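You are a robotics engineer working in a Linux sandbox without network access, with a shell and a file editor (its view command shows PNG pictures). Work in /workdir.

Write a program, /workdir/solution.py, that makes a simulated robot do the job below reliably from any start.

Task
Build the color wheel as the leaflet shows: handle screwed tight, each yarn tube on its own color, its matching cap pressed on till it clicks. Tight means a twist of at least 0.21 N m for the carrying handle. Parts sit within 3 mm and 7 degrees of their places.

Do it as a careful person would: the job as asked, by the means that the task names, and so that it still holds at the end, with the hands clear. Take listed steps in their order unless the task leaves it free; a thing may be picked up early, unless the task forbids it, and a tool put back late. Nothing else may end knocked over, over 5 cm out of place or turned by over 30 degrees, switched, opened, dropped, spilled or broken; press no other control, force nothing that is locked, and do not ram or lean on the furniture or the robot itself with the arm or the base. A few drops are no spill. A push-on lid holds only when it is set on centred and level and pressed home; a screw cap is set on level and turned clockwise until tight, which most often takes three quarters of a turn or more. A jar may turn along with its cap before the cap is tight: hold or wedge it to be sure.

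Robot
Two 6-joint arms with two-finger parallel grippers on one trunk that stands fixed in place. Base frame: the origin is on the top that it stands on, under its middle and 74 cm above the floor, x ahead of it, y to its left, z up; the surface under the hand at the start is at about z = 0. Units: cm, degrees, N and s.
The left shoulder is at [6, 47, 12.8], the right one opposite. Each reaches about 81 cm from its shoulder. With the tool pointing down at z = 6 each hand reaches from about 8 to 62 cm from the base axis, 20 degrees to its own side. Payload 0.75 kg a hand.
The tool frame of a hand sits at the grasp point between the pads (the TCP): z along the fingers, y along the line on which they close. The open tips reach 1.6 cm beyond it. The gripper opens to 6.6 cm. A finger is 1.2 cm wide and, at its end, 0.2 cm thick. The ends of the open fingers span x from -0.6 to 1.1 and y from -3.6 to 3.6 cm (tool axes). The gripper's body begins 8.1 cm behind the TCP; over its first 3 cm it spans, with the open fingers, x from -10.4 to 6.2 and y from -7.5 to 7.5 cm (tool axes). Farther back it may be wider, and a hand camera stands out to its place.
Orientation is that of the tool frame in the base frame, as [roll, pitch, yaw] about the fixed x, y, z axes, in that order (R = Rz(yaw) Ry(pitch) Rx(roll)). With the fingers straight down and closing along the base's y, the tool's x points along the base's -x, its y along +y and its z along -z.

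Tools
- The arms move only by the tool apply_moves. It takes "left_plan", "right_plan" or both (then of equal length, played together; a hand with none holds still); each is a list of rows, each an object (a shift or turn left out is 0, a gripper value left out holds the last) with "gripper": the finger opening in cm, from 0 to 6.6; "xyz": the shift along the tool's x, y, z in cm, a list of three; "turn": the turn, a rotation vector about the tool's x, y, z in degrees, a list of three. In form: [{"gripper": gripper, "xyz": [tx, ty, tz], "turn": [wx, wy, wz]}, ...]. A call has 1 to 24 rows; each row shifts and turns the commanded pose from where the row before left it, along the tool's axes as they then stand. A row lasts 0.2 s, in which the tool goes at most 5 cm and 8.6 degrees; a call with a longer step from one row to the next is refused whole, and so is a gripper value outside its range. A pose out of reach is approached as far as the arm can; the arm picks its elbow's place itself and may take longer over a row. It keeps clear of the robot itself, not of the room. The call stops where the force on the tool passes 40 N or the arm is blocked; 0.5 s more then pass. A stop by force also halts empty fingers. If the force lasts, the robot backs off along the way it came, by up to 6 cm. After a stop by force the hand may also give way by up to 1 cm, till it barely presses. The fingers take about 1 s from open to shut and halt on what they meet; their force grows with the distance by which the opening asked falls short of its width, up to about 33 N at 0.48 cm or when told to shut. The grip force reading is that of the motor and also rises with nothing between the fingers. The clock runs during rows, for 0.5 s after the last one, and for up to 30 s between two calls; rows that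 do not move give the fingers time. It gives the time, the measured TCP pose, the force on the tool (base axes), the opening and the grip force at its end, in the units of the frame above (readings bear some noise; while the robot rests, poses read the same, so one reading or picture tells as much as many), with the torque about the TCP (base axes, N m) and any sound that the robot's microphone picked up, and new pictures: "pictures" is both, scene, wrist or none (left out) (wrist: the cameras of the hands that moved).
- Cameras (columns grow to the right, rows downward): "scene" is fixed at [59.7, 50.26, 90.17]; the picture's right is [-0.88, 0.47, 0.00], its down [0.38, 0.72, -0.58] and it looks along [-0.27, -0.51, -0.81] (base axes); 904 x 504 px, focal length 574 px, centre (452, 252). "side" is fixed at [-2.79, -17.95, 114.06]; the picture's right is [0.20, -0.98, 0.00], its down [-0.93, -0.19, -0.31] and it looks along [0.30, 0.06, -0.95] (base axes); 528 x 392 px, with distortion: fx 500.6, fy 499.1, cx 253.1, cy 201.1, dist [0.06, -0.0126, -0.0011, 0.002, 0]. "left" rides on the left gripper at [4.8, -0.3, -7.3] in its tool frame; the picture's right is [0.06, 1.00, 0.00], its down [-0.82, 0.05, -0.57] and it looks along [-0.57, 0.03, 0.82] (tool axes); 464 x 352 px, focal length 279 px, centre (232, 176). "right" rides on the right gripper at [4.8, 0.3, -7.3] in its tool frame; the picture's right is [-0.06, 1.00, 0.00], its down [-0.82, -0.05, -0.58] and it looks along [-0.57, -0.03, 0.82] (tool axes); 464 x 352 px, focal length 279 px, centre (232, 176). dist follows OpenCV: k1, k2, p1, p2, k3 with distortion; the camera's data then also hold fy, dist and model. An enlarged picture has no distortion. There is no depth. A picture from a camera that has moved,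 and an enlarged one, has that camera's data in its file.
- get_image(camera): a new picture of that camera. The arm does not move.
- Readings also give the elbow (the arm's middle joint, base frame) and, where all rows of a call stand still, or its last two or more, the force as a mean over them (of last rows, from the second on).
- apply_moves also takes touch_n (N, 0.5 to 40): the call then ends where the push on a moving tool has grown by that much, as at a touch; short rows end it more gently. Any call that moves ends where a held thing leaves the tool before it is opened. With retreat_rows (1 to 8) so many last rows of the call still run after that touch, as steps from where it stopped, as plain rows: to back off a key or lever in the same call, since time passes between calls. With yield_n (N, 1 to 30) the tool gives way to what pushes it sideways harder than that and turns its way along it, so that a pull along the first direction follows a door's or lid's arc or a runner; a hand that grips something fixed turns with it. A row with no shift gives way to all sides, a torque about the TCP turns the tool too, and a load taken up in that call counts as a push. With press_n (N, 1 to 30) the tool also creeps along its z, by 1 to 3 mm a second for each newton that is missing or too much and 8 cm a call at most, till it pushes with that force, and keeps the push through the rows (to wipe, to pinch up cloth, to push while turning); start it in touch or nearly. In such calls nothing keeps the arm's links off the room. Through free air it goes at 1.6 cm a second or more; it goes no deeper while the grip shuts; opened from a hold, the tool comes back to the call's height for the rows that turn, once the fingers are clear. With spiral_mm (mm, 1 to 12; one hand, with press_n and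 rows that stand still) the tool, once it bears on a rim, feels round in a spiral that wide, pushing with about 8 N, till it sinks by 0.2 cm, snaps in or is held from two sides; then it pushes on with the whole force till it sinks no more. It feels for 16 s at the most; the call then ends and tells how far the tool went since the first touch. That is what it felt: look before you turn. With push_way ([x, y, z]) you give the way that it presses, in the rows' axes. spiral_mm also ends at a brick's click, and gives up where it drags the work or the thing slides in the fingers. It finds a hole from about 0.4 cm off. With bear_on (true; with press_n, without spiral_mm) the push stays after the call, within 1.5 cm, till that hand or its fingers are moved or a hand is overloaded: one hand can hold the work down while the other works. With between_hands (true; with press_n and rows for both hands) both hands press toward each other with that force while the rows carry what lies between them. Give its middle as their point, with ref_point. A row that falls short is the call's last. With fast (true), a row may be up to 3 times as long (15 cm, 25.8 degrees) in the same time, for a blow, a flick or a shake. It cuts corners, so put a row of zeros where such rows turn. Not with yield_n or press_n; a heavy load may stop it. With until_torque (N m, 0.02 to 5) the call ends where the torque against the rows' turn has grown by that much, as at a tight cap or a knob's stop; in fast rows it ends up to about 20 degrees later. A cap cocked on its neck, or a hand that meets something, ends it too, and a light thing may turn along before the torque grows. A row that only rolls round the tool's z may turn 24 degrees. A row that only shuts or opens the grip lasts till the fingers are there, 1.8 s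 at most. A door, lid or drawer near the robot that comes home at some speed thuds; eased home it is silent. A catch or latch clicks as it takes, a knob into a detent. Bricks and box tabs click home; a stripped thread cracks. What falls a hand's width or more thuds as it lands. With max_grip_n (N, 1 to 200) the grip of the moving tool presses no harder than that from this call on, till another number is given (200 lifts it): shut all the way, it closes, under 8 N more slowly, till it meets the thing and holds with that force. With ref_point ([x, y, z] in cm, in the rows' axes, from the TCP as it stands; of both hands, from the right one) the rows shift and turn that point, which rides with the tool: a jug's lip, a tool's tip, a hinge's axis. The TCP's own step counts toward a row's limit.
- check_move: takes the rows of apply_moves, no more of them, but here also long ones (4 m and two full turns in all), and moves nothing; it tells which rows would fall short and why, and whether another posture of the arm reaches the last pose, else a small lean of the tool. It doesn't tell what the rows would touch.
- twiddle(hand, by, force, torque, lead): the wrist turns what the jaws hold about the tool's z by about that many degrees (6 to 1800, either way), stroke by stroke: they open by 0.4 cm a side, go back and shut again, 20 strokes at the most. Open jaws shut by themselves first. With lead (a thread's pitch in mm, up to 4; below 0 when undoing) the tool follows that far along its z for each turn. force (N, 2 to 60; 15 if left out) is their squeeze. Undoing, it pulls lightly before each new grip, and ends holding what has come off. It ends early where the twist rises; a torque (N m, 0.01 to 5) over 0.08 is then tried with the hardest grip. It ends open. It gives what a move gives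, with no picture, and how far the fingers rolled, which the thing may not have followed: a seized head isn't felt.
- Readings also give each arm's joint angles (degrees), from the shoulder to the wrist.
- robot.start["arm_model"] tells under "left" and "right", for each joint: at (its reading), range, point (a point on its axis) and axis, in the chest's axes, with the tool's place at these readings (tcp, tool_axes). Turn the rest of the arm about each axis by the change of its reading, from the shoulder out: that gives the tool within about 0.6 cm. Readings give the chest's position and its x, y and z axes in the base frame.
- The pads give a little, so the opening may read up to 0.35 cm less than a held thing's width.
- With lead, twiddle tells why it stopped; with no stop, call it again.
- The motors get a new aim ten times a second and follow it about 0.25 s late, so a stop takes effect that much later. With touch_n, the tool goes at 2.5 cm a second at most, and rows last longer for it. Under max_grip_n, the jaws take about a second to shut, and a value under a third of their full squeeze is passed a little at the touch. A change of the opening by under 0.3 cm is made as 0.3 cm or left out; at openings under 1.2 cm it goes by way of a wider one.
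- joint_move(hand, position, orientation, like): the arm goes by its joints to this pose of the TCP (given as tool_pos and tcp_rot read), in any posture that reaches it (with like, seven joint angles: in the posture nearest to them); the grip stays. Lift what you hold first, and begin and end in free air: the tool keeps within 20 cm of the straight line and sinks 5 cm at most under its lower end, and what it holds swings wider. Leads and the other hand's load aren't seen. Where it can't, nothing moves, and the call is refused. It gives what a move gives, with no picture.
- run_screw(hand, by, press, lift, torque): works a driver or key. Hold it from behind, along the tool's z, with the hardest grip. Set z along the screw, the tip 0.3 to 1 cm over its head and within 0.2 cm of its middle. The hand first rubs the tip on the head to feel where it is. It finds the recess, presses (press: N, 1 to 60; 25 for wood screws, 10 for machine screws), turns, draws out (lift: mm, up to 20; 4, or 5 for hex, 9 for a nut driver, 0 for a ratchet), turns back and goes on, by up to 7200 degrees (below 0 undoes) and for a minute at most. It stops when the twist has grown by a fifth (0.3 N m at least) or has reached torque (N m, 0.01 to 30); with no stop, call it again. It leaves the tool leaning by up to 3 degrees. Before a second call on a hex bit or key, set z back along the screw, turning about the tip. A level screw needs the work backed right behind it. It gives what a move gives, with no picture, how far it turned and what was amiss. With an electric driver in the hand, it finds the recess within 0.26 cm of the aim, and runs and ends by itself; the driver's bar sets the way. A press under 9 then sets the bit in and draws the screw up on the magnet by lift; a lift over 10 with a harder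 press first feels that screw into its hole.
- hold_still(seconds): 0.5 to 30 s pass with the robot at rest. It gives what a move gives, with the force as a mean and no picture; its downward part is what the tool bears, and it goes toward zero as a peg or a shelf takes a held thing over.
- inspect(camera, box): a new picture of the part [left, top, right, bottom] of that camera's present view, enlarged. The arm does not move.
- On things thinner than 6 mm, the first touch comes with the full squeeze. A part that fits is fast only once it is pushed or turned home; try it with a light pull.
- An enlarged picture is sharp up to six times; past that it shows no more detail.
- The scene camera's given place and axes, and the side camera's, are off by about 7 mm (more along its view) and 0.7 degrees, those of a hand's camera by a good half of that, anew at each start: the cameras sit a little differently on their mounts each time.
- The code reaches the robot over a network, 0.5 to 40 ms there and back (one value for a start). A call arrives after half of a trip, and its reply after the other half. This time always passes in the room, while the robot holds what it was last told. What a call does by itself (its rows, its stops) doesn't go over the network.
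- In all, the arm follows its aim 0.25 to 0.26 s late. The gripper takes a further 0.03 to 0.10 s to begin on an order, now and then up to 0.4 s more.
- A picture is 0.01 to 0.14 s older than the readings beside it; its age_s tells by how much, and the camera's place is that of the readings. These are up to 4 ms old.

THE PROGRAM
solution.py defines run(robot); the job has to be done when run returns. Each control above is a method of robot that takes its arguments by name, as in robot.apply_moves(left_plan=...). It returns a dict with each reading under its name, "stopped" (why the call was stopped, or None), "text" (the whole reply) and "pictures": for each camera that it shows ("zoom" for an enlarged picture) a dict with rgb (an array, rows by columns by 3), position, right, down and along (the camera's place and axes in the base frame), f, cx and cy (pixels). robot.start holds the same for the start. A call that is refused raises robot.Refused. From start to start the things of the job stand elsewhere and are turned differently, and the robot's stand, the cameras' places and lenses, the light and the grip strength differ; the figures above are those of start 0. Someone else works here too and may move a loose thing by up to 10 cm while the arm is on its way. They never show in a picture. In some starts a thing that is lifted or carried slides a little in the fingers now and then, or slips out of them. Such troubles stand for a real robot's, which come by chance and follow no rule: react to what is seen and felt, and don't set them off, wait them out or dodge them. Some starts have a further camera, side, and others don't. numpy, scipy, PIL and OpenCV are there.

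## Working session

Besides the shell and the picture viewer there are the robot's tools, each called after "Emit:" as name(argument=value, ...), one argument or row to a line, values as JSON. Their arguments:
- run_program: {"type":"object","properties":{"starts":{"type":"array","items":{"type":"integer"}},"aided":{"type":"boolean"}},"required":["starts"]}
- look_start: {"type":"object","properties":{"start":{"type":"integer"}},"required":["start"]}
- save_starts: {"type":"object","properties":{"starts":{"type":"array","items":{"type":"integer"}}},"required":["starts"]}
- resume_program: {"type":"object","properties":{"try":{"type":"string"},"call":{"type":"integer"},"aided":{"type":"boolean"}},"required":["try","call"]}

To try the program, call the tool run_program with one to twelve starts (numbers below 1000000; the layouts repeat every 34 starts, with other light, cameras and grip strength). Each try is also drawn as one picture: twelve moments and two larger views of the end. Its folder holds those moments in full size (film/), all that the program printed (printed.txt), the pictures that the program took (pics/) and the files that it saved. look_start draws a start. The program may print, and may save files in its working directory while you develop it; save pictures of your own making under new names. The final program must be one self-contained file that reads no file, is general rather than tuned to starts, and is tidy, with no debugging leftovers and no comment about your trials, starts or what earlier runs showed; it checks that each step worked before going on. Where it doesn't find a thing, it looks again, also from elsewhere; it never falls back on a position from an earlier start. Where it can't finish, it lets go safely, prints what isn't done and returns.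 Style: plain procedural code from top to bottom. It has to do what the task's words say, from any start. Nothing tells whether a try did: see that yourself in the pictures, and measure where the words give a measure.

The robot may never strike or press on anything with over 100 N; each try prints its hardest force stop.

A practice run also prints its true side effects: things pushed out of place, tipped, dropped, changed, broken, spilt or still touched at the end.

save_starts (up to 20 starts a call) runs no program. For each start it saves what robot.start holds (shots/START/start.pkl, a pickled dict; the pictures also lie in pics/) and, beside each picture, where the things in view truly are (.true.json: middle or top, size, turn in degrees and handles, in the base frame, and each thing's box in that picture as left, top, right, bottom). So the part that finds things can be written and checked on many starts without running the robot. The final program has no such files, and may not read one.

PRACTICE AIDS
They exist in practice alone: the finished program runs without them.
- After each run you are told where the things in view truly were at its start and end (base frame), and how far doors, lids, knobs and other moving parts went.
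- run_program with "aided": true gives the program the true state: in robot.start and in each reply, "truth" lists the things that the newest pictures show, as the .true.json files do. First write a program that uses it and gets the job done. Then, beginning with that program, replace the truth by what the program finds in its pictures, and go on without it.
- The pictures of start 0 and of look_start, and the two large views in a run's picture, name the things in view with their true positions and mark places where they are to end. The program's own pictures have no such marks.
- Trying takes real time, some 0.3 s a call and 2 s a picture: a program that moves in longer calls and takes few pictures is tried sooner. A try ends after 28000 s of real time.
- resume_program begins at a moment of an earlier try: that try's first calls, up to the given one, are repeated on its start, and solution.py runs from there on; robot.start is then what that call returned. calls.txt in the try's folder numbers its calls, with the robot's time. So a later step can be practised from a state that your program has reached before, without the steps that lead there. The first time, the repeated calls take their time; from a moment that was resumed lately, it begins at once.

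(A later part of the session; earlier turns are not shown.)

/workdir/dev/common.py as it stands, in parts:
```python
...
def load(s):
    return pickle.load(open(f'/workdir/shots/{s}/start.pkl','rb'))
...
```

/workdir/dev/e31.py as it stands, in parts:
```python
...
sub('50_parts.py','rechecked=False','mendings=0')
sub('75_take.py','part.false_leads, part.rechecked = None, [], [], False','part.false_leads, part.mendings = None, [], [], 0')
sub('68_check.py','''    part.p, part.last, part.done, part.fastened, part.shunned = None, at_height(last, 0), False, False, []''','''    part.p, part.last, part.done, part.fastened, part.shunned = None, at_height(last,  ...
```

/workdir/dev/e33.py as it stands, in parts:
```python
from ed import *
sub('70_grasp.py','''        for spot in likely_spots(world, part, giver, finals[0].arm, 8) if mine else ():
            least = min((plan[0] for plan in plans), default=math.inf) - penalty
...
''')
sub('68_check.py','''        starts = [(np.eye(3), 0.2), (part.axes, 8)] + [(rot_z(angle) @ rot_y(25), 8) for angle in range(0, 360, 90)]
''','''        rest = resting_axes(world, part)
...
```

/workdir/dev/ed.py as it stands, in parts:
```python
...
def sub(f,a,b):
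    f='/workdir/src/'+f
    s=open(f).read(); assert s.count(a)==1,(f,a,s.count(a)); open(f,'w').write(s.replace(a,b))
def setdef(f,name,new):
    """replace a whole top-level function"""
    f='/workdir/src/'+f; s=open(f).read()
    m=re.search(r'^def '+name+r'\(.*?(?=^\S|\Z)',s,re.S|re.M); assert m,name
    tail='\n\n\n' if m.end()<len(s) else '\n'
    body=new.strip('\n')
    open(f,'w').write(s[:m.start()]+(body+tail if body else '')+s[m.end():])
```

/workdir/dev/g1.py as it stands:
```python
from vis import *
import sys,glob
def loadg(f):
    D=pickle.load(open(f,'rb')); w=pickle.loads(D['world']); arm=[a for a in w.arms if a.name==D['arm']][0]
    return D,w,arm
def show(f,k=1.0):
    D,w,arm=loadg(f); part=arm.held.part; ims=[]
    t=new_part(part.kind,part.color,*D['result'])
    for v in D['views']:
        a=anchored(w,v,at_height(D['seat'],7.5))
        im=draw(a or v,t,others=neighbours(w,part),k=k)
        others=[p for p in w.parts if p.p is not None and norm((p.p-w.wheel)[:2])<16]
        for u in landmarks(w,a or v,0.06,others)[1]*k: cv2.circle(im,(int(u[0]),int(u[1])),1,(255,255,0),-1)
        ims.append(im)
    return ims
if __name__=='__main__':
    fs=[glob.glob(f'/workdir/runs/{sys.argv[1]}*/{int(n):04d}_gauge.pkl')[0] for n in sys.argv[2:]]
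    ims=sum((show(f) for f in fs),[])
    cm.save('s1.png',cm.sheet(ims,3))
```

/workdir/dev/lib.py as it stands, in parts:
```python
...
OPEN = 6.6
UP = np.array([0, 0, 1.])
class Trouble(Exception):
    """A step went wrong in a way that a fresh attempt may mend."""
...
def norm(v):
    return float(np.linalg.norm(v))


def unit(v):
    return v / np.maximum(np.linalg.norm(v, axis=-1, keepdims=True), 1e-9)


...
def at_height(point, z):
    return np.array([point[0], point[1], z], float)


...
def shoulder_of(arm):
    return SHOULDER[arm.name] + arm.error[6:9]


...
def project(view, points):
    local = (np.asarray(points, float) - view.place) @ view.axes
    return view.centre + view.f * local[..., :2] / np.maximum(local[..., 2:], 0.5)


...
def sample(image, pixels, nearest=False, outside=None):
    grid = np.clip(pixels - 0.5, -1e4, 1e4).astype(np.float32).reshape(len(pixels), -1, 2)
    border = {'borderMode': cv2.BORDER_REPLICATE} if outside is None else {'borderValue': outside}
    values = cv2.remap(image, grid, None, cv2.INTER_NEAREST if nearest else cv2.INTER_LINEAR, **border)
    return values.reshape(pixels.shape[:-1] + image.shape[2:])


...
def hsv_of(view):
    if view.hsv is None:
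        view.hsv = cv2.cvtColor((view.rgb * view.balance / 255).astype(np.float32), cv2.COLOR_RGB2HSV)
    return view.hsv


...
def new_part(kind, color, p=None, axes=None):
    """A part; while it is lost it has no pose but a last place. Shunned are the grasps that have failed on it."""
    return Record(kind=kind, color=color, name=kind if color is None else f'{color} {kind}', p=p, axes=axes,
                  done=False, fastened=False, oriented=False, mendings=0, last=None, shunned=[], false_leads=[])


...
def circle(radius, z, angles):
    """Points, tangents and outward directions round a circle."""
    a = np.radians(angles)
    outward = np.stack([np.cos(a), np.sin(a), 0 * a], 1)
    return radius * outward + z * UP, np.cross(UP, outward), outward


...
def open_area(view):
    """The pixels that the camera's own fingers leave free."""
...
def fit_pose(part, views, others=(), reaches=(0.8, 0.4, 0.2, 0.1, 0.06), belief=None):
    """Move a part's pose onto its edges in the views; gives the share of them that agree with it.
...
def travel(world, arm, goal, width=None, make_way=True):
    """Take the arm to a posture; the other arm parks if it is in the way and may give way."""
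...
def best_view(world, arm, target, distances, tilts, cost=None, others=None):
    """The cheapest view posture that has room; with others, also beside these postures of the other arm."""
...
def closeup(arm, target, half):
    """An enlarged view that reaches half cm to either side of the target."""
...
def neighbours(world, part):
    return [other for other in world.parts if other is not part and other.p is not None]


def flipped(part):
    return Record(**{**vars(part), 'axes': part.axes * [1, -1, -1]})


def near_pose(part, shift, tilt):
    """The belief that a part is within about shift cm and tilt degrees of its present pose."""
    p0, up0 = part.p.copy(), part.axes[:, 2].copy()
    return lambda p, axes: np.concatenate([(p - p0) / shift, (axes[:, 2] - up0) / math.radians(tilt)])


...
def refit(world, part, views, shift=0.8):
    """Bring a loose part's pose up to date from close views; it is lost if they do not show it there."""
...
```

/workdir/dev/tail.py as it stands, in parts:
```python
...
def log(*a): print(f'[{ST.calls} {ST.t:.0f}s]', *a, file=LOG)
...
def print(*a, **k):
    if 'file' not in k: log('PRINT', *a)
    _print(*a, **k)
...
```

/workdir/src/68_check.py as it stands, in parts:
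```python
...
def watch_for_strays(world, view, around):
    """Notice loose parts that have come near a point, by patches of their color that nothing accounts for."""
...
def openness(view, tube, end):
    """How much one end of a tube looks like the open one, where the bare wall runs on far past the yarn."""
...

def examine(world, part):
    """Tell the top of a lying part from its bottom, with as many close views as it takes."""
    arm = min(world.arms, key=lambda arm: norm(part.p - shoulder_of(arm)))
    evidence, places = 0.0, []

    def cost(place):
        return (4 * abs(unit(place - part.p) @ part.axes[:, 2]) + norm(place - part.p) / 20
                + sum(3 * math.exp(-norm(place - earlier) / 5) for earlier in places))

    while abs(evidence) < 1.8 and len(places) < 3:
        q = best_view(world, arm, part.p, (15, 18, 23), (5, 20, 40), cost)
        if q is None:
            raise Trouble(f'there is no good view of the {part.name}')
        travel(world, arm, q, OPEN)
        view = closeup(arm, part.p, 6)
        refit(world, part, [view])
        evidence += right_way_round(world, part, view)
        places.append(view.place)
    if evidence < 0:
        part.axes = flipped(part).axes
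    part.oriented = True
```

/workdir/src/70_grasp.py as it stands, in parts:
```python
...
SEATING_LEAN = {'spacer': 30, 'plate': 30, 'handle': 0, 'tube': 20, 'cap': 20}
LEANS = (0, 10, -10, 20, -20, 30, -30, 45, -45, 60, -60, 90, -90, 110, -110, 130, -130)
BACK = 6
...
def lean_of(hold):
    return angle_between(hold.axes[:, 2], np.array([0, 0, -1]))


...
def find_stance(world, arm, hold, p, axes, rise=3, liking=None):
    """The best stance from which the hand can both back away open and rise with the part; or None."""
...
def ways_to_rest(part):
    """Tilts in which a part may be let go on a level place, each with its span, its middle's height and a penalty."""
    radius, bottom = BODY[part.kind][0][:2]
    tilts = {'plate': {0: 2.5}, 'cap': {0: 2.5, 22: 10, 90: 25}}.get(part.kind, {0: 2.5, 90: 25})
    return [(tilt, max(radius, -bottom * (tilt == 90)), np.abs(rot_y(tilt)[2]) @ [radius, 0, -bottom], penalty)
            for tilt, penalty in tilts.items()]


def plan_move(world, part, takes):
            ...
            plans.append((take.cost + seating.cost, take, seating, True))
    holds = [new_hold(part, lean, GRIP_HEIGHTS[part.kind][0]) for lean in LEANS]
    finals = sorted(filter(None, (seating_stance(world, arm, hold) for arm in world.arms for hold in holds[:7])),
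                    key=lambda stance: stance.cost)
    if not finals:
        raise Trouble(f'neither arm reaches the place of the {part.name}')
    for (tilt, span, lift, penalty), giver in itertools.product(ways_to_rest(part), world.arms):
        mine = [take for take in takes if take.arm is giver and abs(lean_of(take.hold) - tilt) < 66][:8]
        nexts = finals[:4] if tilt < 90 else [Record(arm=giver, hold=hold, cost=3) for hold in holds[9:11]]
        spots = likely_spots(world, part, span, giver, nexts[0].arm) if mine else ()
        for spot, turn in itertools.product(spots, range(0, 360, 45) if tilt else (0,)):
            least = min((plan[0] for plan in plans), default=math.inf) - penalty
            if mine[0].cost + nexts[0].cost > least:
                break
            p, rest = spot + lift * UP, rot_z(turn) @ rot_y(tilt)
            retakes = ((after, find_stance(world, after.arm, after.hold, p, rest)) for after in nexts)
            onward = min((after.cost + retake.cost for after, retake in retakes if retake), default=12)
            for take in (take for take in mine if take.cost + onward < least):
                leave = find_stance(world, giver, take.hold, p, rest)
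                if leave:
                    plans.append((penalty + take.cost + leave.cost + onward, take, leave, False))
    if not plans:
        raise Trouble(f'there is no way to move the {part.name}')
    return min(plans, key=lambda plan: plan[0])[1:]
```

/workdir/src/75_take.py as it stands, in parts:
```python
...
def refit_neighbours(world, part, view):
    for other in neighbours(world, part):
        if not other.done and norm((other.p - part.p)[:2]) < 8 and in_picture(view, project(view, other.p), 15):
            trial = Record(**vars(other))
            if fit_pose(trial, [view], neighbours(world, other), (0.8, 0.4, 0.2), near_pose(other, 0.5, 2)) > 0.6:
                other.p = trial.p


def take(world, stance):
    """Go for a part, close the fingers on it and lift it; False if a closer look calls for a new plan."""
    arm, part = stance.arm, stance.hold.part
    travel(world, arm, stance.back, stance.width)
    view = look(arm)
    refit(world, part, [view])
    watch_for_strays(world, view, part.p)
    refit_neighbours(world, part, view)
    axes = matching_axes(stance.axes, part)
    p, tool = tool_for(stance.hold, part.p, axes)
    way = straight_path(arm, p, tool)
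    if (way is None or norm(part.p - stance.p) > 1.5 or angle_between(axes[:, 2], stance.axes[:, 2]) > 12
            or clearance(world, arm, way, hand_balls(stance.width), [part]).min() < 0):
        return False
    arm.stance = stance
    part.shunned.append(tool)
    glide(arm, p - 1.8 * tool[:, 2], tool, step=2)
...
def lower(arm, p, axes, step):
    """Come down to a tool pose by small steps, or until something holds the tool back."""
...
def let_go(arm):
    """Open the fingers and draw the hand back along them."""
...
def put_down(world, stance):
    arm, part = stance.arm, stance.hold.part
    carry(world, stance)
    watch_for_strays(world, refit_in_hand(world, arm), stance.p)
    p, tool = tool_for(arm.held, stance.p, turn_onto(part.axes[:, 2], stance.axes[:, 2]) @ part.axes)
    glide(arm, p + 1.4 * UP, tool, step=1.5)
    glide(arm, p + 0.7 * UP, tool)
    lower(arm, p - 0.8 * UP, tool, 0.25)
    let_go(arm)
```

```bash
cd /workdir; cat src/90_steps.py; cat dev/build.py; cat dev/tail.py
```

```text
# ---------------------------------------------------------------- the steps of the job

THREAD, PITCH = 0.5, 0.125      # how far the handle sinks as it is screwed on, in all and with each turn
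TIGHT = 0.27                    # N m beyond the wrist's own friction
ATTEMPTS = 18


def seating_pose(world, arm):
    """The tool pose that puts the held part on its seat."""
    part = arm.held.part
    p, axes = seat_of(world, part)
    return tool_for(arm.held, p, matching_axes(part.axes, new_part(part.kind, None, p, axes)))


def hover(world, arm, *heights):
    """Take the held part through these heights over its first touch with its seat."""
    p, tool = seating_pose(world, arm)
    for height in heights:
        glide(arm, p + (ENTRY[arm.held.part.kind] + height) * UP, tool, step=1.5, rest=1)


def line_up(world, arm):
    """Come down to just over the first touch, again and again until the part's lower end is well centred."""
    part = arm.held.part
    for tolerance in (0.07, 0.08, 0.1, 0.12, 0.15):
        hover(world, arm, 0.55, 0.25)
        lower_end = part.p + BODY[part.kind][0][1] * part.axes[:, 2]
        if norm((lower_end - seat_of(world, part)[0])[:2]) < tolerance:
            return
        hover(world, arm, 1.4, 0.9)


def insert(world, arm, postures):
    """Bring the held part down onto its seat; where it meets a rim it is lifted and gauged anew."""
    part = arm.held.part
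    seat = seat_of(world, part)[0]
    rest = THREAD * (part.kind == 'handle')
    hover(world, arm, 1.8)
    gauge(world, arm, postures, seat)
    for _ in range(4):
        hover(world, arm, 1.3, 0.9)
        gauge(world, arm, postures, seat)
        line_up(world, arm)
        p, tool = seating_pose(world, arm)
        lower(arm, p + (rest - 0.1) * UP, tool, 0.5)
        check_grip(arm)
        if part.p[2] - seat[2] - rest < (0.7 if part.kind == 'cap' else 0.45):
            return
        hover(world, arm, 1.8)
    arm.held.spoilt = part.kind != 'plate'
    raise Trouble(f'the {part.name} does not go onto its seat')


def press(arm):
    """Push straight down, harder step by step, until there is a click; whether the push became a firm one."""
    p, axes = arm.p, arm.axes
    for force in range(6, 37, 5):
        q = joints_for(arm, at_height(p, arm.p[2]), axes, arm.q)
        if arm.clicks or arm.force[2] > 26 or arm.p[2] < p[2] - 2 or q is None:
            break
        follow(arm, [q + force * push_torques(q) * SOFTNESS], step=12, rest=1, free=False)
    return arm.force[2] > 22


def twist(arm):
    """Turn the held handle clockwise as far as the wrist goes; whether the torque ended the stroke."""
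    handle, path, q = arm.held.part, [], arm.q
    for angle in range(8, 330, 8):
        sunk = handle.p - (0.05 + PITCH * angle / 360) * UP
        q = joints_for(arm, *tool_for(arm.held, sunk, rot_z(-angle) @ handle.axes), q)
        if not comfortable(q, 3) or q[5] > 160:
            break
        path.append(q)
    return bool(path and follow(arm, path, turn=8, free=False, until_torque=0.2)['stopped'])


def tighten(arm, friction):
    """Turn on by small steps; whether the torque at rest has been high enough three times."""
    firm = 0
    for _ in range(12):
        if firm == 3 or not comfortable(arm.q, 0):
            break
        aim = arm.aim + [0, 0, 0, 0, 0, 2.5]
        play(arm, rows_to(arm, [aim]))
        arm.aim = aim
        firm += arm.torque[2] > friction + TIGHT
    return firm == 3


def regrip_handle(world, arm, force):
    """Open, turn the wrist back and close on the handle's knob again; gives the wrist's friction."""
    handle = world.handle
    arm.held = None
    set_grip(arm, 4.8)
    handle.p = at_height(world.wheel, np.clip(handle.p[2] - SEAT_HEIGHT['handle'], 0, THREAD) + SEAT_HEIGHT['handle'])
    handle.axes = np.eye(3)
    p = tool_for(new_hold(handle, 0, GRIP_HEIGHTS['handle'][0]), handle.p, handle.axes)[0]
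    q = joints_for(arm, p + UP, tool_down(heading(arm.axes[:, 0])), arm.q)
    if q is None:
        raise Trouble('the handle is out of reach')
    follow(arm, [back for back in joint_line(q, np.array([*q[:5], -160])) if comfortable(back, 3)] or [q], turn=16)
    friction = np.clip(abs(arm.torque[2]), 0.08, 0.2)
    glide(arm, p, tool_down(heading(arm.axes[:, 0])))
    set_grip(arm, 0, force)
    handle.p = at_height(arm.p, handle.p[2])
    arm.held = hold_between(arm.p, arm.axes, handle, handle)
    check_grip(arm)
    return friction


def screw_on(world, arm):
    """Screw the held handle down, stroke by stroke; whether it got tight."""
    force, friction = GRIP_FORCE['handle'], 0.15
    for _ in range(9):
        if twist(arm):
            if tighten(arm, friction):
                return True
            force += 4
        friction = regrip_handle(world, arm, force)
    return False


def offset_from_seat(world, part):
    """How far a part is beside its seat and over it, and how much it leans."""
    offset = part.p - seat_of(world, part)[0]
    return norm(offset[:2]), offset[2], angle_between(part.axes[:, 2], UP)


def on_its_seat(world, part):
    beside, over, lean = offset_from_seat(world, part)
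    return beside < 0.6 and abs(over) < 1.0 and lean < 10


def judge(world, part, views, pressed=False):
    """Note from views of its seat whether a part is done, is lost or needs more work."""
    if not measure(world, part, views):
        lose(part, seat_of(world, part)[0])
        raise Trouble(f'the {part.name} is not to be seen on its seat')
    beside, over, lean = offset_from_seat(world, part)
    if part.kind == 'cap':
        part.done = on_its_seat(world, part) and (part.fastened or pressed and over < 0.3)
    elif part.kind == 'handle':
        part.done = on_its_seat(world, part) and part.fastened and (over < 0.3 or part.mendings > 0)
    else:
        part.done = beside < 0.35 and over < 0.25 and lean < 6
    if not part.done:
        raise Trouble(f'the {part.name} is not home yet')


def fasten_handle(world, arm):
    """Screw on the handle that is held on its stud, and look at the result."""
    try:
        park(world, arm.other)
        world.handle.fastened = screw_on(world, arm)
    finally:
        let_go(arm)
    judge(world, world.handle, views_round_wheel(world, 2))


def seat(world, stance):
    """Carry the held part to its seat, fasten it there and look at the result."""
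    arm, part = stance.arm, stance.hold.part
    postures = watch_postures(world, stance)
    carry(world, stance)
    arm.clicks = 0
    insert(world, arm, postures)
    if part.kind == 'handle':
        return fasten_handle(world, arm)
    if part.kind == 'cap':
        press(arm)
    let_go(arm)
    part.fastened = arm.clicks > 0
    judge(world, part, watch(world, arm, postures, field_of(part, stance.p)))


def fasten(world, part):
    """Screw on the handle that already stands on its stud, or press a cap home with the shut fingers."""
    heights = {'handle': GRIP_HEIGHTS['handle'][0], 'cap': BODY['cap'][0][2] + 1.1}
    stances = [find_stance(world, arm, new_hold(part, lean, heights[part.kind]), part.p, np.eye(3))
               for arm in world.arms for lean in ((0,) if part.kind == 'handle' else LEANS[:3])]
    if not any(stances):
        raise Trouble(f'neither arm reaches the {part.name}')
    stance = min(filter(None, stances), key=lambda stance: stance.cost)
    arm = stance.arm
    stance.width *= part.kind == 'handle'
    travel(world, arm, stance.back, stance.width)
    arm.stance, arm.clicks = stance, 0
    p, tool = pose_at(arm, stance.q)
    glide(arm, p + UP, tool, step=2)
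    glide(arm, p, tool)
    if part.kind == 'handle':
        park(world, arm.other)
        regrip_handle(world, arm, GRIP_FORCE['handle'])
        return fasten_handle(world, arm)
    pressed = press(arm)
    let_go(arm)
    part.fastened |= arm.clicks > 0
    judge(world, part, views_round_wheel(world, 2), pressed)


def recover(world):
    """Bring the hands clear, and find again what has been lost."""
    for arm in world.arms:
        if arm.held:
            play(arm, [{}] * 4)
            if not gripping(arm):
                lose(arm.held.part, arm.p)
                arm.held = None
        if arm.stance and arm.held:
            stance, arm.stance = arm.stance, None
            glide(arm, at_height(arm.p, pose_at(arm, stance.above)[0][2]))
        elif arm.stance:
            let_go(arm)
    if world.wheel_lost:
        refind_wheel(world)
    for part in world.parts:
        if part.p is None and (world.plate.done or not part.color) and norm((part.last - seat_of(world, part)[0])[:2]) < 2:
            measure(world, part, views_round_wheel(world, 2))
    search(world)


def advance(world, part):
    """One move of a part: onto its seat if an arm can put it there, else to a better place."""
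    holder = next((arm for arm in world.arms if arm.held), None)
    if part.p is None:
        raise Trouble(f'the {part.name} is not to be found')
    if not holder and on_its_seat(world, part) and (part.fastened or part.mendings < 2):
        part.mendings += 1
        if part.kind in ('cap', 'handle'):
            return fasten(world, part)
        return judge(world, part, views_round_wheel(world, 2))
    if not (holder or part.oriented or part.kind in ('spacer', 'plate') or part.axes[2, 2] > 0.8):
        examine(world, part)
    takes = [Record(arm=holder, hold=holder.held, cost=0)] if holder else taking_stances(world, part)
    taking, leaving, final = plan_move(world, part, takes)
    if holder or take(world, taking):
        (seat if final else put_down)(world, leaving)


def work_on(world, part, finished):
    """Move a part on until finished() holds, mending what goes wrong on the way."""
    troubled = False
    for _ in range(ATTEMPTS):
        try:
            if troubled:
                recover(world)
            troubled = False
            if not finished():
                advance(world, part)
            if finished():
                return
        except Trouble as trouble:
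            print(f'{part.name}: {trouble}')
            troubled = True
    raise Trouble(f'gave up on the {part.name}')


def get_bearings(world):
    """Calibrate the arms and find everything on the table."""
    for attempts_left in (2, 1, 0):
        try:
            views = calibrate(world)
            views += survey(world, 12, earlier=views)
            break
        except Trouble:
            if not attempts_left:
                raise
    find_fixtures(world, views)
    for part in world.parts:
        part.last = np.array([33, 25 if part.color else -35, 0])
    detect(world, world.parts, views)
    search(world)


def check_all(world):
    """Look once more at the finished wheel; what no longer shows on its seat is lost."""
    views = views_round_wheel(world, 4)
    for part in world.parts[:1:-1]:
        capped = any(other.done and other.kind == 'cap' and other.color == part.color for other in neighbours(world, part))
        if not capped and not (measure(world, part, views) and on_its_seat(world, part)):
            lose(part, seat_of(world, part)[0])


def lies_ready(world, part):
    """Whether a part is off the wheel base, where the plate would cover it; the handle has to stand as well."""
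    return part.p is None or (len(free_arms(world)) == 2 and distance_from_post(world, part) > WHEEL_RADIUS
                              and (upright(part) or part is not world.handle))


def build(world):
    get_bearings(world)
    for part in world.parts[2:]:
        work_on(world, part, lambda: lies_ready(world, part))
    for _ in range(2):
        for part in world.parts:
            work_on(world, part, lambda: part.done)
        check_all(world)
        if all(part.done for part in world.parts):
            return


def wind_up(world, arm):
    """Put down what the arm still holds, and park it."""
    if arm.held and gripping(arm):
        try:
            arm.held.spoilt = True
            put_down(world, plan_move(world, arm.held.part, [Record(arm=arm, hold=arm.held, cost=0)])[1])
        except Trouble:
            lower(arm, at_height(arm.p, 1), arm.axes, 0.5)
    if arm.held or arm.stance:
        let_go(arm)
    park(world, arm)


def run(robot):
    world = new_world(robot)
    try:
        build(world)
    except Trouble as trouble:
        print(f'Stopped: {trouble}.')
    for arm in world.arms:
        try:
            wind_up(world, arm)
        except Trouble as trouble:
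            print(f'The {arm.name} arm is not parked: {trouble}.')
    undone = [part.name for part in world.parts if not part.done]
    print('Not done: ' + ', '.join(undone) + '.' if undone else 'The color wheel is built.')
import glob,sys,json
def source():
    return ''.join(open(f).read() for f in sorted(glob.glob('/workdir/src/*.py')))
if __name__=='__main__':
    open('/workdir/dev/lib.py','w').write(source())
    if len(sys.argv)>1:
        if sys.argv[1]=='final': open('/workdir/solution.py','w').write(source())
        else:
            json.dump(eval('dict('+sys.argv[1]+')'),open('/workdir/dev/cfg.json','w'))
            open('/workdir/solution.py','w').write(source()+open('/workdir/dev/tail.py').read())


# ================================================================ development only
import pickle, time, copy, json, os, traceback
CFG = json.load(open('/workdir/dev/cfg.json'))
np.set_printoptions(precision=2, suppress=True, linewidth=200)
LOG = open('log.txt', 'w', buffering=1)
ST = Record(calls=0, t=0, n=0, truth={}, world=None, pics=0)
def log(*a): print(f'[{ST.calls} {ST.t:.0f}s]', *a, file=LOG)
class Spy:
    def __init__(s, robot): s.r = robot; s.start = {**robot.start, 'pictures': {'left': None, 'right': None}} if CFG.get('state') else robot.start; s.Refused = robot.Refused
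    def __getattr__(s, name):
        def call(**k):
            ST.calls += 1
            r = getattr(s.r, name)(**k); ST.t = r.get('time_s', ST.t)
            if r.get('truth'):
                t = r['truth']; ST.truth = {x['name']: x for x in (t if isinstance(t, list) else t['things'])}
            for l in r['text'].split('\n'):
                if l.startswith('heard'): log(l)
            if r.get('stopped'): log('STOP', r['stopped'])
            return r
        return call
def tr(p):
    n = {'tube': f'{p.color} yarn tube', 'cap': f'{p.color} tube cap', 'spacer': 'long spacer', 'plate': 'tube guide plate', 'handle': 'carrying handle'}[p.kind]
    t = ST.truth.get(n)
    return f"T{t['centre']} t{t['tilt']}" if t else ''
def ps(p): return f'{p.name} {p.p} up{p.axes[:, 2] * 57.3} h{heading(p.axes[:, 0]):.1f} {tr(p)}' if p.p is not None else f'{p.name} lost'
def bare(v):
    return Record(**{**vars(v), 'hsv': None, 'smooth': None, 'labels': None, 'likeness': {}})
def snapshot(world):
    rob = world.robot
    for x in (world, *world.arms): x.robot = None
    s = pickle.dumps(world)
    for x in (world, *world.arms): x.robot = rob
    return s
def dump(name, **k):
    ST.n += 1
    pickle.dump(k, open(f'{ST.calls:04d}_{name}.pkl', 'wb'))
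def wrapf(name, after=None, before=None):
    f = globals()[name]
    def g(*a, **k):
        t = time.process_time(); b = before(*a, **k) if before else None
        r = f(*a, **k)
        if after: after(Record(r=r, b=b, dt=time.process_time() - t), *a, **k)
        return r
    globals()[name] = g
def sd(s):
    if not hasattr(s, 'tool'): return 'held'
    return f'{s.arm.name} c{s.cost:.1f} lean{lean_of(s.hold) * -np.sign(s.hold.axes[0, 2] + 1e-9):.0f} p{s.p} w{s.width:.1f} q{s.q.round()}'
_fit = fit_pose
def fit_pose(part, views, *a, **k):
    ST.fit = ST.share = _fit(part, views, *a, **k); ST.views = views
    return ST.share
_pres = presence
def presence(*a):
    ST.share = _pres(*a); return ST.share
wrapf('plan_move', lambda o, w, p, t: log(f'PLAN {o.dt:.1f}s', p.name, '\n    take', sd(o.r[0]), '\n    seat' if o.r[2] else '\n    put', sd(o.r[1])))
def _rb(w, p, v, *a):
    if CFG.get('dump'): dump('refit', world=snapshot(w), part=p.name, views=[bare(x) for x in v], args=a, truth=ST.truth)
    return p.p
wrapf('refit', lambda o, w, p, v, *a: log('refit', ps(p), f'sh{ST.share:.2f} d{p.p - o.b}'), _rb)
def _lu(o, w, a):
    p = a.held.part; log('lined up', p.p + BODY[p.kind][0][1] * p.axes[:, 2] - seat_of(w, p)[0], 'calls', ST.calls - o.b)
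wrapf('line_up', _lu, lambda w, a: ST.calls)
wrapf('refit_in_hand', lambda o, w, a: log('inhand', ps(a.held.part), f'sh{ST.share:.2f} d{a.held.p - o.b.p} {angle_between(a.held.axes[:, 2], o.b.axes[:, 2]):.1f}'), lambda w, a: a.held)
wrapf('right_way_round', lambda o, w, p, v: log('evidence', round(float(o.r), 2)))
wrapf('set_grip', lambda o, a, w, *f: log('grip', a.name, round(w, 1), '->', a.width))
wrapf('lower', lambda o, a, p, *x: log('lowered', a.p - p, 'F', a.force, ps(a.held.part).split(' up')[0] if a.held else ''))
wrapf('press', lambda o, a: log('pressed', o.r, a.force, 'moved', a.p - o.b[0], 'calls', ST.calls - o.b[1]), lambda a: (a.p, ST.calls))
wrapf('twist', lambda o, a, *x: log('twist', o.r, round(a.q[5] - o.b), a.torque, a.force, a.p), lambda a: a.q[5])
wrapf('tighten', lambda o, a, f: log('TIGHTEN', o.r, f, round(a.q[5] - o.b), a.torque), lambda a, f: a.q[5])
def _g(o, w, a, posts, seat):
    p = a.held.part
    log(f'gauge {o.dt:.1f}s', ps(p), f'sh{ST.share:.2f} n{len(ST.views)} miss{(p.p + BODY[p.kind][0][1] * p.axes[:, 2] - seat)[:2]} d{p.p - o.b[0]}')
def _gb(w, a, *x):
    ST.raw = []; return a.held.part.p,
wrapf('gauge', _g, _gb)
_gauge = gauge
def gauge(w, a, posts, seat):
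    snap = snapshot(w); p = a.held.part
    try: _gauge(w, a, posts, seat)
    finally:
        if CFG.get('dump'): dump('gauge', world=snap, arm=a.name, seat=seat, views=ST.raw, truth=ST.truth, result=(p.p, p.axes))
ST.raw = []
def _a(o, w, v, pivot):
    ST.raw.append(bare(v))
    if o.r is None or CFG.get('anchors'): log('   anchor', v.hand, None if o.r is None else f'{pivot - v.place - (pivot - o.r.place) @ o.r.axes @ v.axes.T} {turn_vector(o.r.axes @ v.axes.T)} az{heading(v.place - pivot):.0f}')
wrapf('anchored', _a)
wrapf('measure', lambda o, w, p, *x: log('MEASURED', o.r, ps(p), f'sh{ST.fit:.2f}/{ST.share:.2f} n{len(x[0])}', o.r and p.p - seat_of(w, p)[0]))
wrapf('detect', lambda o, w, parts, v: log(f'detect {o.dt:.1f}s', *['\n    ' + ps(p) for p in parts]))
def _ck(w, part):
    open(f'state_{ST.calls:04d}.pkl', 'wb').write(snapshot(w))
wrapf('advance', None, _ck)
_print = print
def print(*a, **k):
    if 'file' not in k: log('PRINT', *a)
    _print(*a, **k)
_gb2 = get_bearings
def get_bearings(w):
    if CFG.get('state'):
        robot = w.robot
        vars(w).update(vars(pickle.load(open(CFG['state'], 'rb')))); ST.calls = int(CFG['state'][-8:-4])
        for x in (w, *w.arms): x.robot = robot
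    else:
        _gb2(w)
    ST.world = w
    log('wheel', w.wheel)
_work_on = work_on
class Enough(BaseException): pass
def work_on(w, part, fin):
    if sum(p.done for p in w.parts) >= CFG.get('count', 99): raise Enough
    _work_on(w, part, fin)
if CFG.get('hook'): exec(open(CFG['hook']).read())
_run = run
def run(robot):
    try:
        _run(Spy(robot))
    except Enough:
        pass
    except Exception:
        log(traceback.format_exc()); _print(traceback.format_exc()[-150:])
    log('END cpu', time.process_time())
```

```bash
cd /workdir/dev; python build.py; cat r1.py | head -40; cat > c2.py <<'EOF'
import pickle,glob,sys,numpy as np,cv2
import lib,__main__
from lib import *
fs=sorted(glob.glob('/workdir/runs/037_start181/*_cap.pkl'))
tiles=[]
for f in fs:
    d=pickle.load(open(f,'rb')); w=pickle.loads(d['world']); part=[p for p in w.parts if p.name==d['part']][0]
    v=d['views'][0]; c=project(v,part.p); r=int(2.8*v.f/norm(v.place-part.p))
    t=cv2.getRectSubPix(v.rgb,(2*r,2*r),tuple(map(float,c))); t=cv2.resize(t,(250,250),interpolation=cv2.INTER_CUBIC)
    cv2.putText(t,f[-12:-8],(3,14),0,0.5,(0,0,0),1); tiles.append(t)
    print(f[-12:],v.rgb.shape,round(v.f),round(norm(v.place-part.p),1), d['truth'].get(part.color+' tube cap'))
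im=np.vstack([np.hstack(tiles[i:i+6]) for i in range(0,18,6)])
cv2.imwrite('/workdir/view/s1.png',im[...,::-1])
EOF
python c2.py | cut -c1-400 | sed -n '1p;7p;13p'
```

```text
from g1 import *
def refits(run):
    for f in sorted(glob.glob(f'/workdir/runs/{run}*_refit.pkl' if run.endswith('/') else f'/workdir/runs/{run}*/*_refit.pkl')):
        D=pickle.load(open(f,'rb')); w=pickle.loads(D['world']); p=[x for x in w.parts if x.name==D['part']][0]
        yield f,D,w,p
if __name__=='__main__':
    ims=[]
    for f,D,w,p in refits(sys.argv[1]):
        if int(f.split("/")[-1].split("_")[0]) in map(int,sys.argv[2:]):
            try: refit(w,p,D['views'],*D['args'])
            except Trouble: ims.append(D['views'][0].rgb); continue
            ims.append(draw(D['views'][0],p,others=neighbours(w,p),k=1))
    cm.save('s1.png',cm.sheet(ims,4))
0775_cap.pkl (352, 464, 3) 418 14.9 {'name': 'purple tube cap', 'centre': [10.9, -18.8, 1.6], 'size': [3.1, 3.1, 1.6], 'yaw': -118.0, 'tilt': 90, 'foot_top_z': [-0.3, 3.4]}
0813_cap.pkl (352, 464, 3) 406 14.5 {'name': 'blue tube cap', 'centre': [10.1, 10.0, 0.8], 'size': [3.1, 3.1, 1.6], 'yaw': -60.0, 'tilt': 0, 'foot_top_z': [0.0, 1.6]}
0851_cap.pkl (352, 464, 3) 428 15.1 {'name': 'green tube cap', 'centre': [19.9, -23.9, 1.6], 'size': [3.1, 3.1, 1.6], 'yaw': 27.0, 'tilt': 90, 'foot_top_z': [-0.4, 3.5]}
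```

View /workdir/view/s1.png

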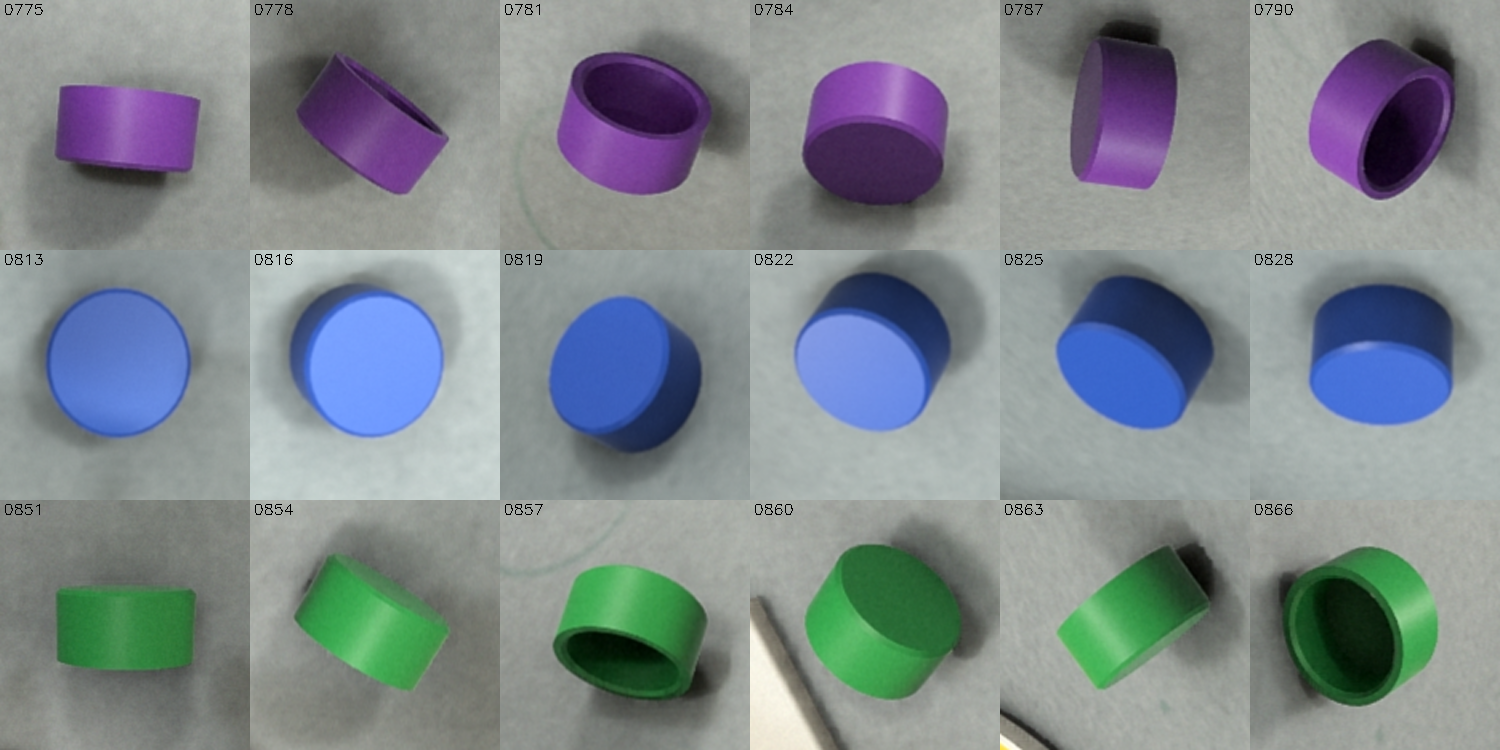

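```bash
cd /workdir/dev; cat > c3.py <<'EOF'
import pickle,glob,sys,numpy as np,cv2
from lib import *
def hollowness(view, cap, end):
    local = np.vstack([circle(radius, 0.8 * end, np.arange(0, 360, 15))[0] for radius in np.arange(0.4, 1.35, 0.15)])
    pixels = project(view, cap.p + local @ cap.axes.T)
    keep=sample(open_area(view),pixels,True,0)>0
    if keep.mean()<0.6: return np.nan
    shade = np.log(sample(hsv_of(view)[..., 2], pixels) + 0.03)
    return np.std(shade[keep] - local[keep] @ np.linalg.lstsq(local[keep], shade[keep], rcond=None)[0])
for f in sorted(glob.glob('/workdir/runs/037_start181/*_cap.pkl')):
    out=[]
    for k in (0,1):
        d=pickle.load(open(f,'rb')); w=pickle.loads(d['world']); part=[p for p in w.parts if p.name==d['part']][0]
        v=d['views'][k]
        try: refit(w,part,[v])
        except Trouble: out.append('lost'); continue
        e=unit(v.place-part.p-0.8*part.axes[:,2]*np.sign((v.place-part.p)@part.axes[:,2]))@part.axes[:,2]
        out.append(f'{e:5.2f} h={hollowness(v,part,np.sign(e)):.3f} up{part.axes[:,2].round(2)}')
    print(f[-12:],*out)
hs=[]
for f in sorted(glob.glob('/workdir/runs/*/*_refit.pkl')):
    d=pickle.load(open(f,'rb'))
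    if 'cap' not in d['part'] or d['args']: continue
    try:
        w=pickle.loads(d['world']); part=[p for p in w.parts if p.name==d['part']][0]
        for p in w.parts: vars(p).setdefault('false_leads',[])
        refit(w,part,d['views'])
    except Exception as e: print(f,repr(e)); continue
    hs.append((hollowness(d['views'][0],part,1),f[14:]))
print(len(hs),np.nanpercentile([h for h,_ in hs],[10,50,75,90,97]).round(3)); print([(round(h,3),f) for h,f in sorted(hs)[-8:]])
EOF
python c3.py
```

```text
0775_cap.pkl  0.03 h=0.059 up[-0.88  0.47  0.02]  0.03 h=0.064 up[-0.88  0.47  0.02]
0778_cap.pkl  0.08 h=0.091 up[-0.88  0.48 -0.01]  0.07 h=0.094 up[-0.88  0.48 -0.01]
0781_cap.pkl  0.53 h=0.120 up[-0.88  0.48  0.01]  0.50 h=0.103 up[-0.89  0.45 -0.  ]
0784_cap.pkl -0.62 h=0.029 up[-0.88  0.47 -0.  ]  0.75 h=0.174 up[0. 0. 1.]
0787_cap.pkl -0.02 h=0.066 up[-0.94  0.32  0.11] lost
0790_cap.pkl  0.52 h=0.258 up[-0.88  0.48  0.01]  0.47 h=0.255 up[-0.85  0.53 -0.01]
0813_cap.pkl  1.00 h=0.019 up[-0.  0.  1.]  1.00 h=0.016 up[-0.  0.  1.]
0816_cap.pkl  0.94 h=0.002 up[0. 0. 1.]  0.94 h=0.012 up[-0. -0.  1.]
0819_cap.pkl  0.75 h=0.006 up[-0.  0.  1.]  0.75 h=0.014 up[-0.  0.  1.]
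0822_cap.pkl  0.75 h=0.005 up[ 0. -0.  1.]  0.75 h=0.019 up[-0.  0.  1.]
0825_cap.pkl  0.57 h=0.009 up[0. 0. 1.]  0.57 h=0.017 up[0. 0. 1.]
0828_cap.pkl  0.56 h=0.011 up[0. 0. 1.]  0.56 h=0.016 up[0. 0. 1.]
0851_cap.pkl -0.01 h=0.055 up[-0.45  0.89 -0.05]  0.03 h=0.041 up[-0.45  0.89 -0.  ]
0854_cap.pkl  0.15 h=0.034 up[-0.45  0.89  0.03]  0.11 h=0.028 up[-0.42  0.91  0.  ]
0857_cap.pkl -0.43 h=0.207 up[-0.44  0.9   0.01] -0.40 h=0.207 up[-0.42  0.91  0.02]
0860_cap.pkl  0.60 h=0.025 up[-0.44  0.9   0.02]  0.54 h=0.031 up[-0.44  0.9  -0.05]
0863_cap.pkl -0.00 h=0.117 up[-0.4   0.92 -0.05]  0.05 h=0.051 up[-0.44  0.9  -0.01]
0866_cap.pkl -0.77 h=0.276 up[-0.45  0.89 -0.01] -0.77 h=0.249 up[-0.44  0.9  -0.01]
/workdir/runs/032_start109/0836_refit.pkl Trouble('the purple cap is not where it was')
157 [0.005 0.021 0.031 0.043 0.061]
[(np.float64(0.059), '028_start2/0930_refit.pkl'), (np.float64(0.059), '029_start16/0830_refit.pkl'), (np.float64(0.06), '032_start109/0949_refit.pkl'), (np.float64(0.064), '026_start8/066_refit.pkl'), (np.float64(0.067), '032_start112/0688_refit.pkl'), (np.float64(0.068), '032_start122/0754_refit.pkl'), (np.float64(0.069), '028_start2/0952_refit.pkl'), (np.float64(0.094), '029_start1/0774_refit.pkl')]
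```

```bash
cd /workdir/dev; cat ed.py; cat > e40.py <<'EOF'
from ed import *
setdef('68_check.py','right_way_round','''def hollowness(view, cap, end):
    """How far the shading of one end of a cap is from that of a plain face."""
    local = np.vstack([circle(radius, 0.8 * end, np.arange(0, 360, 15))[0] for radius in np.arange(0.4, 1.35, 0.15)])
    shade = np.log(sample(hsv_of(view)[..., 2], project(view, cap.p + local @ cap.axes.T)) + 0.03)
    return np.std(shade - local @ np.linalg.lstsq(local, shade, rcond=None)[0])


def right_way_round(world, part, view):
    """The evidence in a close view that the part's top is the end taken for it; below 0 it is the other."""
    if part.kind == 'tube':
        return openness(view, part, 1) - openness(view, part, -1)
    if part.kind == 'cap':
        facing = unit(view.place - part.p) @ part.axes[:, 2]
        plainness = np.clip(2.5 * math.log(0.065 / (hollowness(view, part, np.sign(facing)) + 1e-3)), -2, 2)
        return np.sign(facing) * plainness * np.interp(abs(facing), (0.3, 0.45, 0.85, 0.95), (0, 1, 1, 0.5))
    trials = [Record(**vars(part)), flipped(part)]
    kept, turned = (fit_pose(trial, [view], neighbours(world, part), belief=near_pose(trial, 0.5, 8)) for trial in trials)
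    return 12 * (kept - turned)
''')
setdef('68_check.py','examine','''def examine(world, part):
    """Tell the top of a part from its bottom, with as many close views as it takes."""
    arm = min(world.arms, key=lambda arm: norm(part.p - shoulder_of(arm)))
    evidence, places = 0.0, []

    def cost(place):
        facing = abs(unit(place - part.p) @ part.axes[:, 2])
        return (4 * abs(facing - 0.7 * (part.kind == 'cap')) + norm(place - part.p) / 20
                + sum(3 * math.exp(-norm(place - earlier) / 5) for earlier in places))

    while abs(evidence) < 1.8 and len(places) < 3:
        from_above = part.kind == 'cap' and not places      # only this tells well whether a cap is on its side
        q = best_view(world, arm, part.p, (15, 18, 23), (5, 12) if from_above else (5, 20, 40), cost)
        if q is None:
            raise Trouble(f'there is no good view of the {part.name}')
        travel(world, arm, q, OPEN)
        view = closeup(arm, part.p, 6)
        refit(world, part, [view], 0.5 if places else 0.8)
        evidence += right_way_round(world, part, view)
        places.append(view.place)
    if evidence < 0:
        part.axes = flipped(part).axes
    part.oriented = True
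''')
sub('75_take.py','''    watch_for_strays(world, view, part.p)
    refit_neighbours(world, part, view)
''','''    if part.kind == 'cap' and not part.oriented and right_way_round(world, part, view) < 0:
        examine(world, part)
        return False
    watch_for_strays(world, view, part.p)
    refit_neighbours(world, part, view)
''')
sub('70_grasp.py','110, -110, 130, -130)','110, -110, 130, -130, 150, -150, 180)')
sub('70_grasp.py',"'cap': {0: 2.5, 22: 10, 90: 25}}","'cap': {0: 2.5, 22: 8, 40: 12, 90: 25, 180: 45}}")
sub('70_grasp.py','''        nexts = finals[:4] if tilt < 90 else [Record(arm=giver, hold=hold, cost=3) for hold in holds[9:11]]
''','''        nexts = finals[:4] if tilt < 90 else [Record(arm=giver, hold=hold, cost=3) for hold in holds
                                              if 25 < tilt - lean_of(hold) < 55]
''')
sub('70_grasp.py','''            retakes = ((after, find_stance(world, after.arm, after.hold, p, rest)) for after in nexts)
''','''            settled = rest if tilt >= 90 else np.eye(3)
            retakes = ((after, find_stance(world, after.arm, after.hold, p, settled)) for after in nexts)
''')
sub('75_take.py','''    lower(arm, p - 0.8 * UP, tool, 0.25)
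    let_go(arm)
''','''    lower(arm, p - 0.8 * UP, tool, 0.25)
    let_go(arm)
    if part.kind == 'cap' and 0.6 < stance.axes[2, 2] < 0.99:       # let go on its edge, it tips down flat
        part.p, part.axes = at_height(stance.p - 2 * (1 - stance.axes[2, 2]) * -stance.axes[:, 2], 1), np.eye(3)
''')
EOF
sed -n 1,60p syn.py
```

```text
import re
def sub(f,a,b):
    f='/workdir/src/'+f
    s=open(f).read(); assert s.count(a)==1,(f,a,s.count(a)); open(f,'w').write(s.replace(a,b))
def setdef(f,name,new):
    """replace a whole top-level function"""
    f='/workdir/src/'+f; s=open(f).read()
    m=re.search(r'^def '+name+r'\(.*?(?=^\S|\Z)',s,re.S|re.M); assert m,name
    tail='\n\n\n' if m.end()<len(s) else '\n'
    body=new.strip('\n')
    open(f,'w').write(s[:m.start()]+(body+tail if body else '')+s[m.end():])
from pv import *
import time,copy
W=[pickle.load(open(sorted(glob.glob(d+'/state_*.pkl'))[0],'rb')) for d in sorted(glob.glob('/workdir/runs/02[89]*')+glob.glob('/workdir/runs/032*')+glob.glob('/workdir/runs/026_start8'))]
def sd(s): return f'{s.arm.name[0]} c{s.cost:.1f} l{lean_of(s.hold) * -np.sign(s.hold.axes[0, 2] + 1e-9):.0f} h{1*(np.array([0,0,1])-s.hold.p)@s.hold.axes[:,2]:.1f} {s.p.round()} t{angle_between(s.axes[:,2],UP):.0f}'
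def make(seed):
    rng=np.random.default_rng(seed); w=copy.deepcopy(W[seed%len(W)])
    B=[f for f in w.fixtures if f.kind=='board' and f.p[1]>0][0]; R=[f for f in w.fixtures if f.kind=='racks'][0]; L=[f for f in w.fixtures if 'leaflet' in f.kind][0]
    L.p=L.p+[rng.uniform(-.5,.5),rng.uniform(-3,3),0]
    for p in w.parts[3:]: p.p=None
    for p in w.parts[:3]: p.p,p.axes=seat_of(w,p); p.done=True
    placed=[]
    for p in w.parts[3:]:
        while True:
            l=np.array([*rng.uniform(-14.6,14.6,2),0]); c=B.p+B.axes@l
            if gaps_to(R,c+1.5*UP)<1.8 or any(norm(c-o)<4.3 for o in placed): continue
            over=np.abs(l[:2])-[13.5,13.9]; k=over.argmax(); out=B.axes[:,k]*np.sign(l[k])
            if p.kind=='tube':
                if over[k]<-0.25: p.p,p.axes=at_height(c,5.55),np.eye(3)
                else:
                    d=rot_z(rng.normal(0,8))@out; foot=c+out*(0.5-over[k]); 
                    for tilt in range(90,30,-3):
                        up=d*math.sin(math.radians(tilt))+UP*math.cos(math.radians(tilt))
                        p.p,p.axes=foot+4.75*up+UP*1.25*math.sin(math.radians(tilt)),axes_along(up)
                        if gaps_to(L,np.vstack(body_points(p))).min()>-0.02 and gaps_to(L,p.p+np.linspace(-3.5,3.5,8)[:,None]*up).min()>1.2: break
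            else:
                if over[k]<0: p.p,p.axes=at_height(c,1.6),np.eye(3)
                else: p.p,p.axes=at_height(c+0.3*out,1.3),axes_along(UP+0.43*out)
            pts=np.vstack(body_points(p)+[p.p])
            if all(gaps_to(o,pts).min()>0 for o in obstacles(w,[p]) if o.kind not in('board',)): break
        placed.append(c); p.oriented=True
    return w
def test(seed,verbose=False):
    w=make(seed); n=0;T=0
    for p in w.parts[3:]:
        t=time.time(); o=[]; p0=(p.p.round(1),p.axes[:,2].round(1))
        for k in range(5):
            try: a,b,fin=plan_move(w,p,taking_stances(w,p))
            except Trouble as e: o.append('FAIL '+str(e)); break
            o.append(sd(a)+' > '+sd(b)); p.p,p.axes=b.p,b.axes; n+=1
            if not fin and p.axes[2,2]>0.8: p.axes=np.eye(3); p.p=p.p*[1,1,0]+UP*(-BODY[p.kind][0][1]+0.8*(p.p[2]+BODY[p.kind][0][1]>0.7))
            if fin: break
        p.p,p.axes=seat_of(w,p); p.done=True
        if verbose or 'FAIL' in o[-1] or len(o)>3: print(seed,p.name,*p0,f'{time.time()-t:.1f}s',' | '.join(o),flush=True)
    return n
if __name__=='__main__':
    t=time.time(); print([test(s) for s in range(int(sys.argv[1]),int(sys.argv[2]))],time.time()-t)
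```

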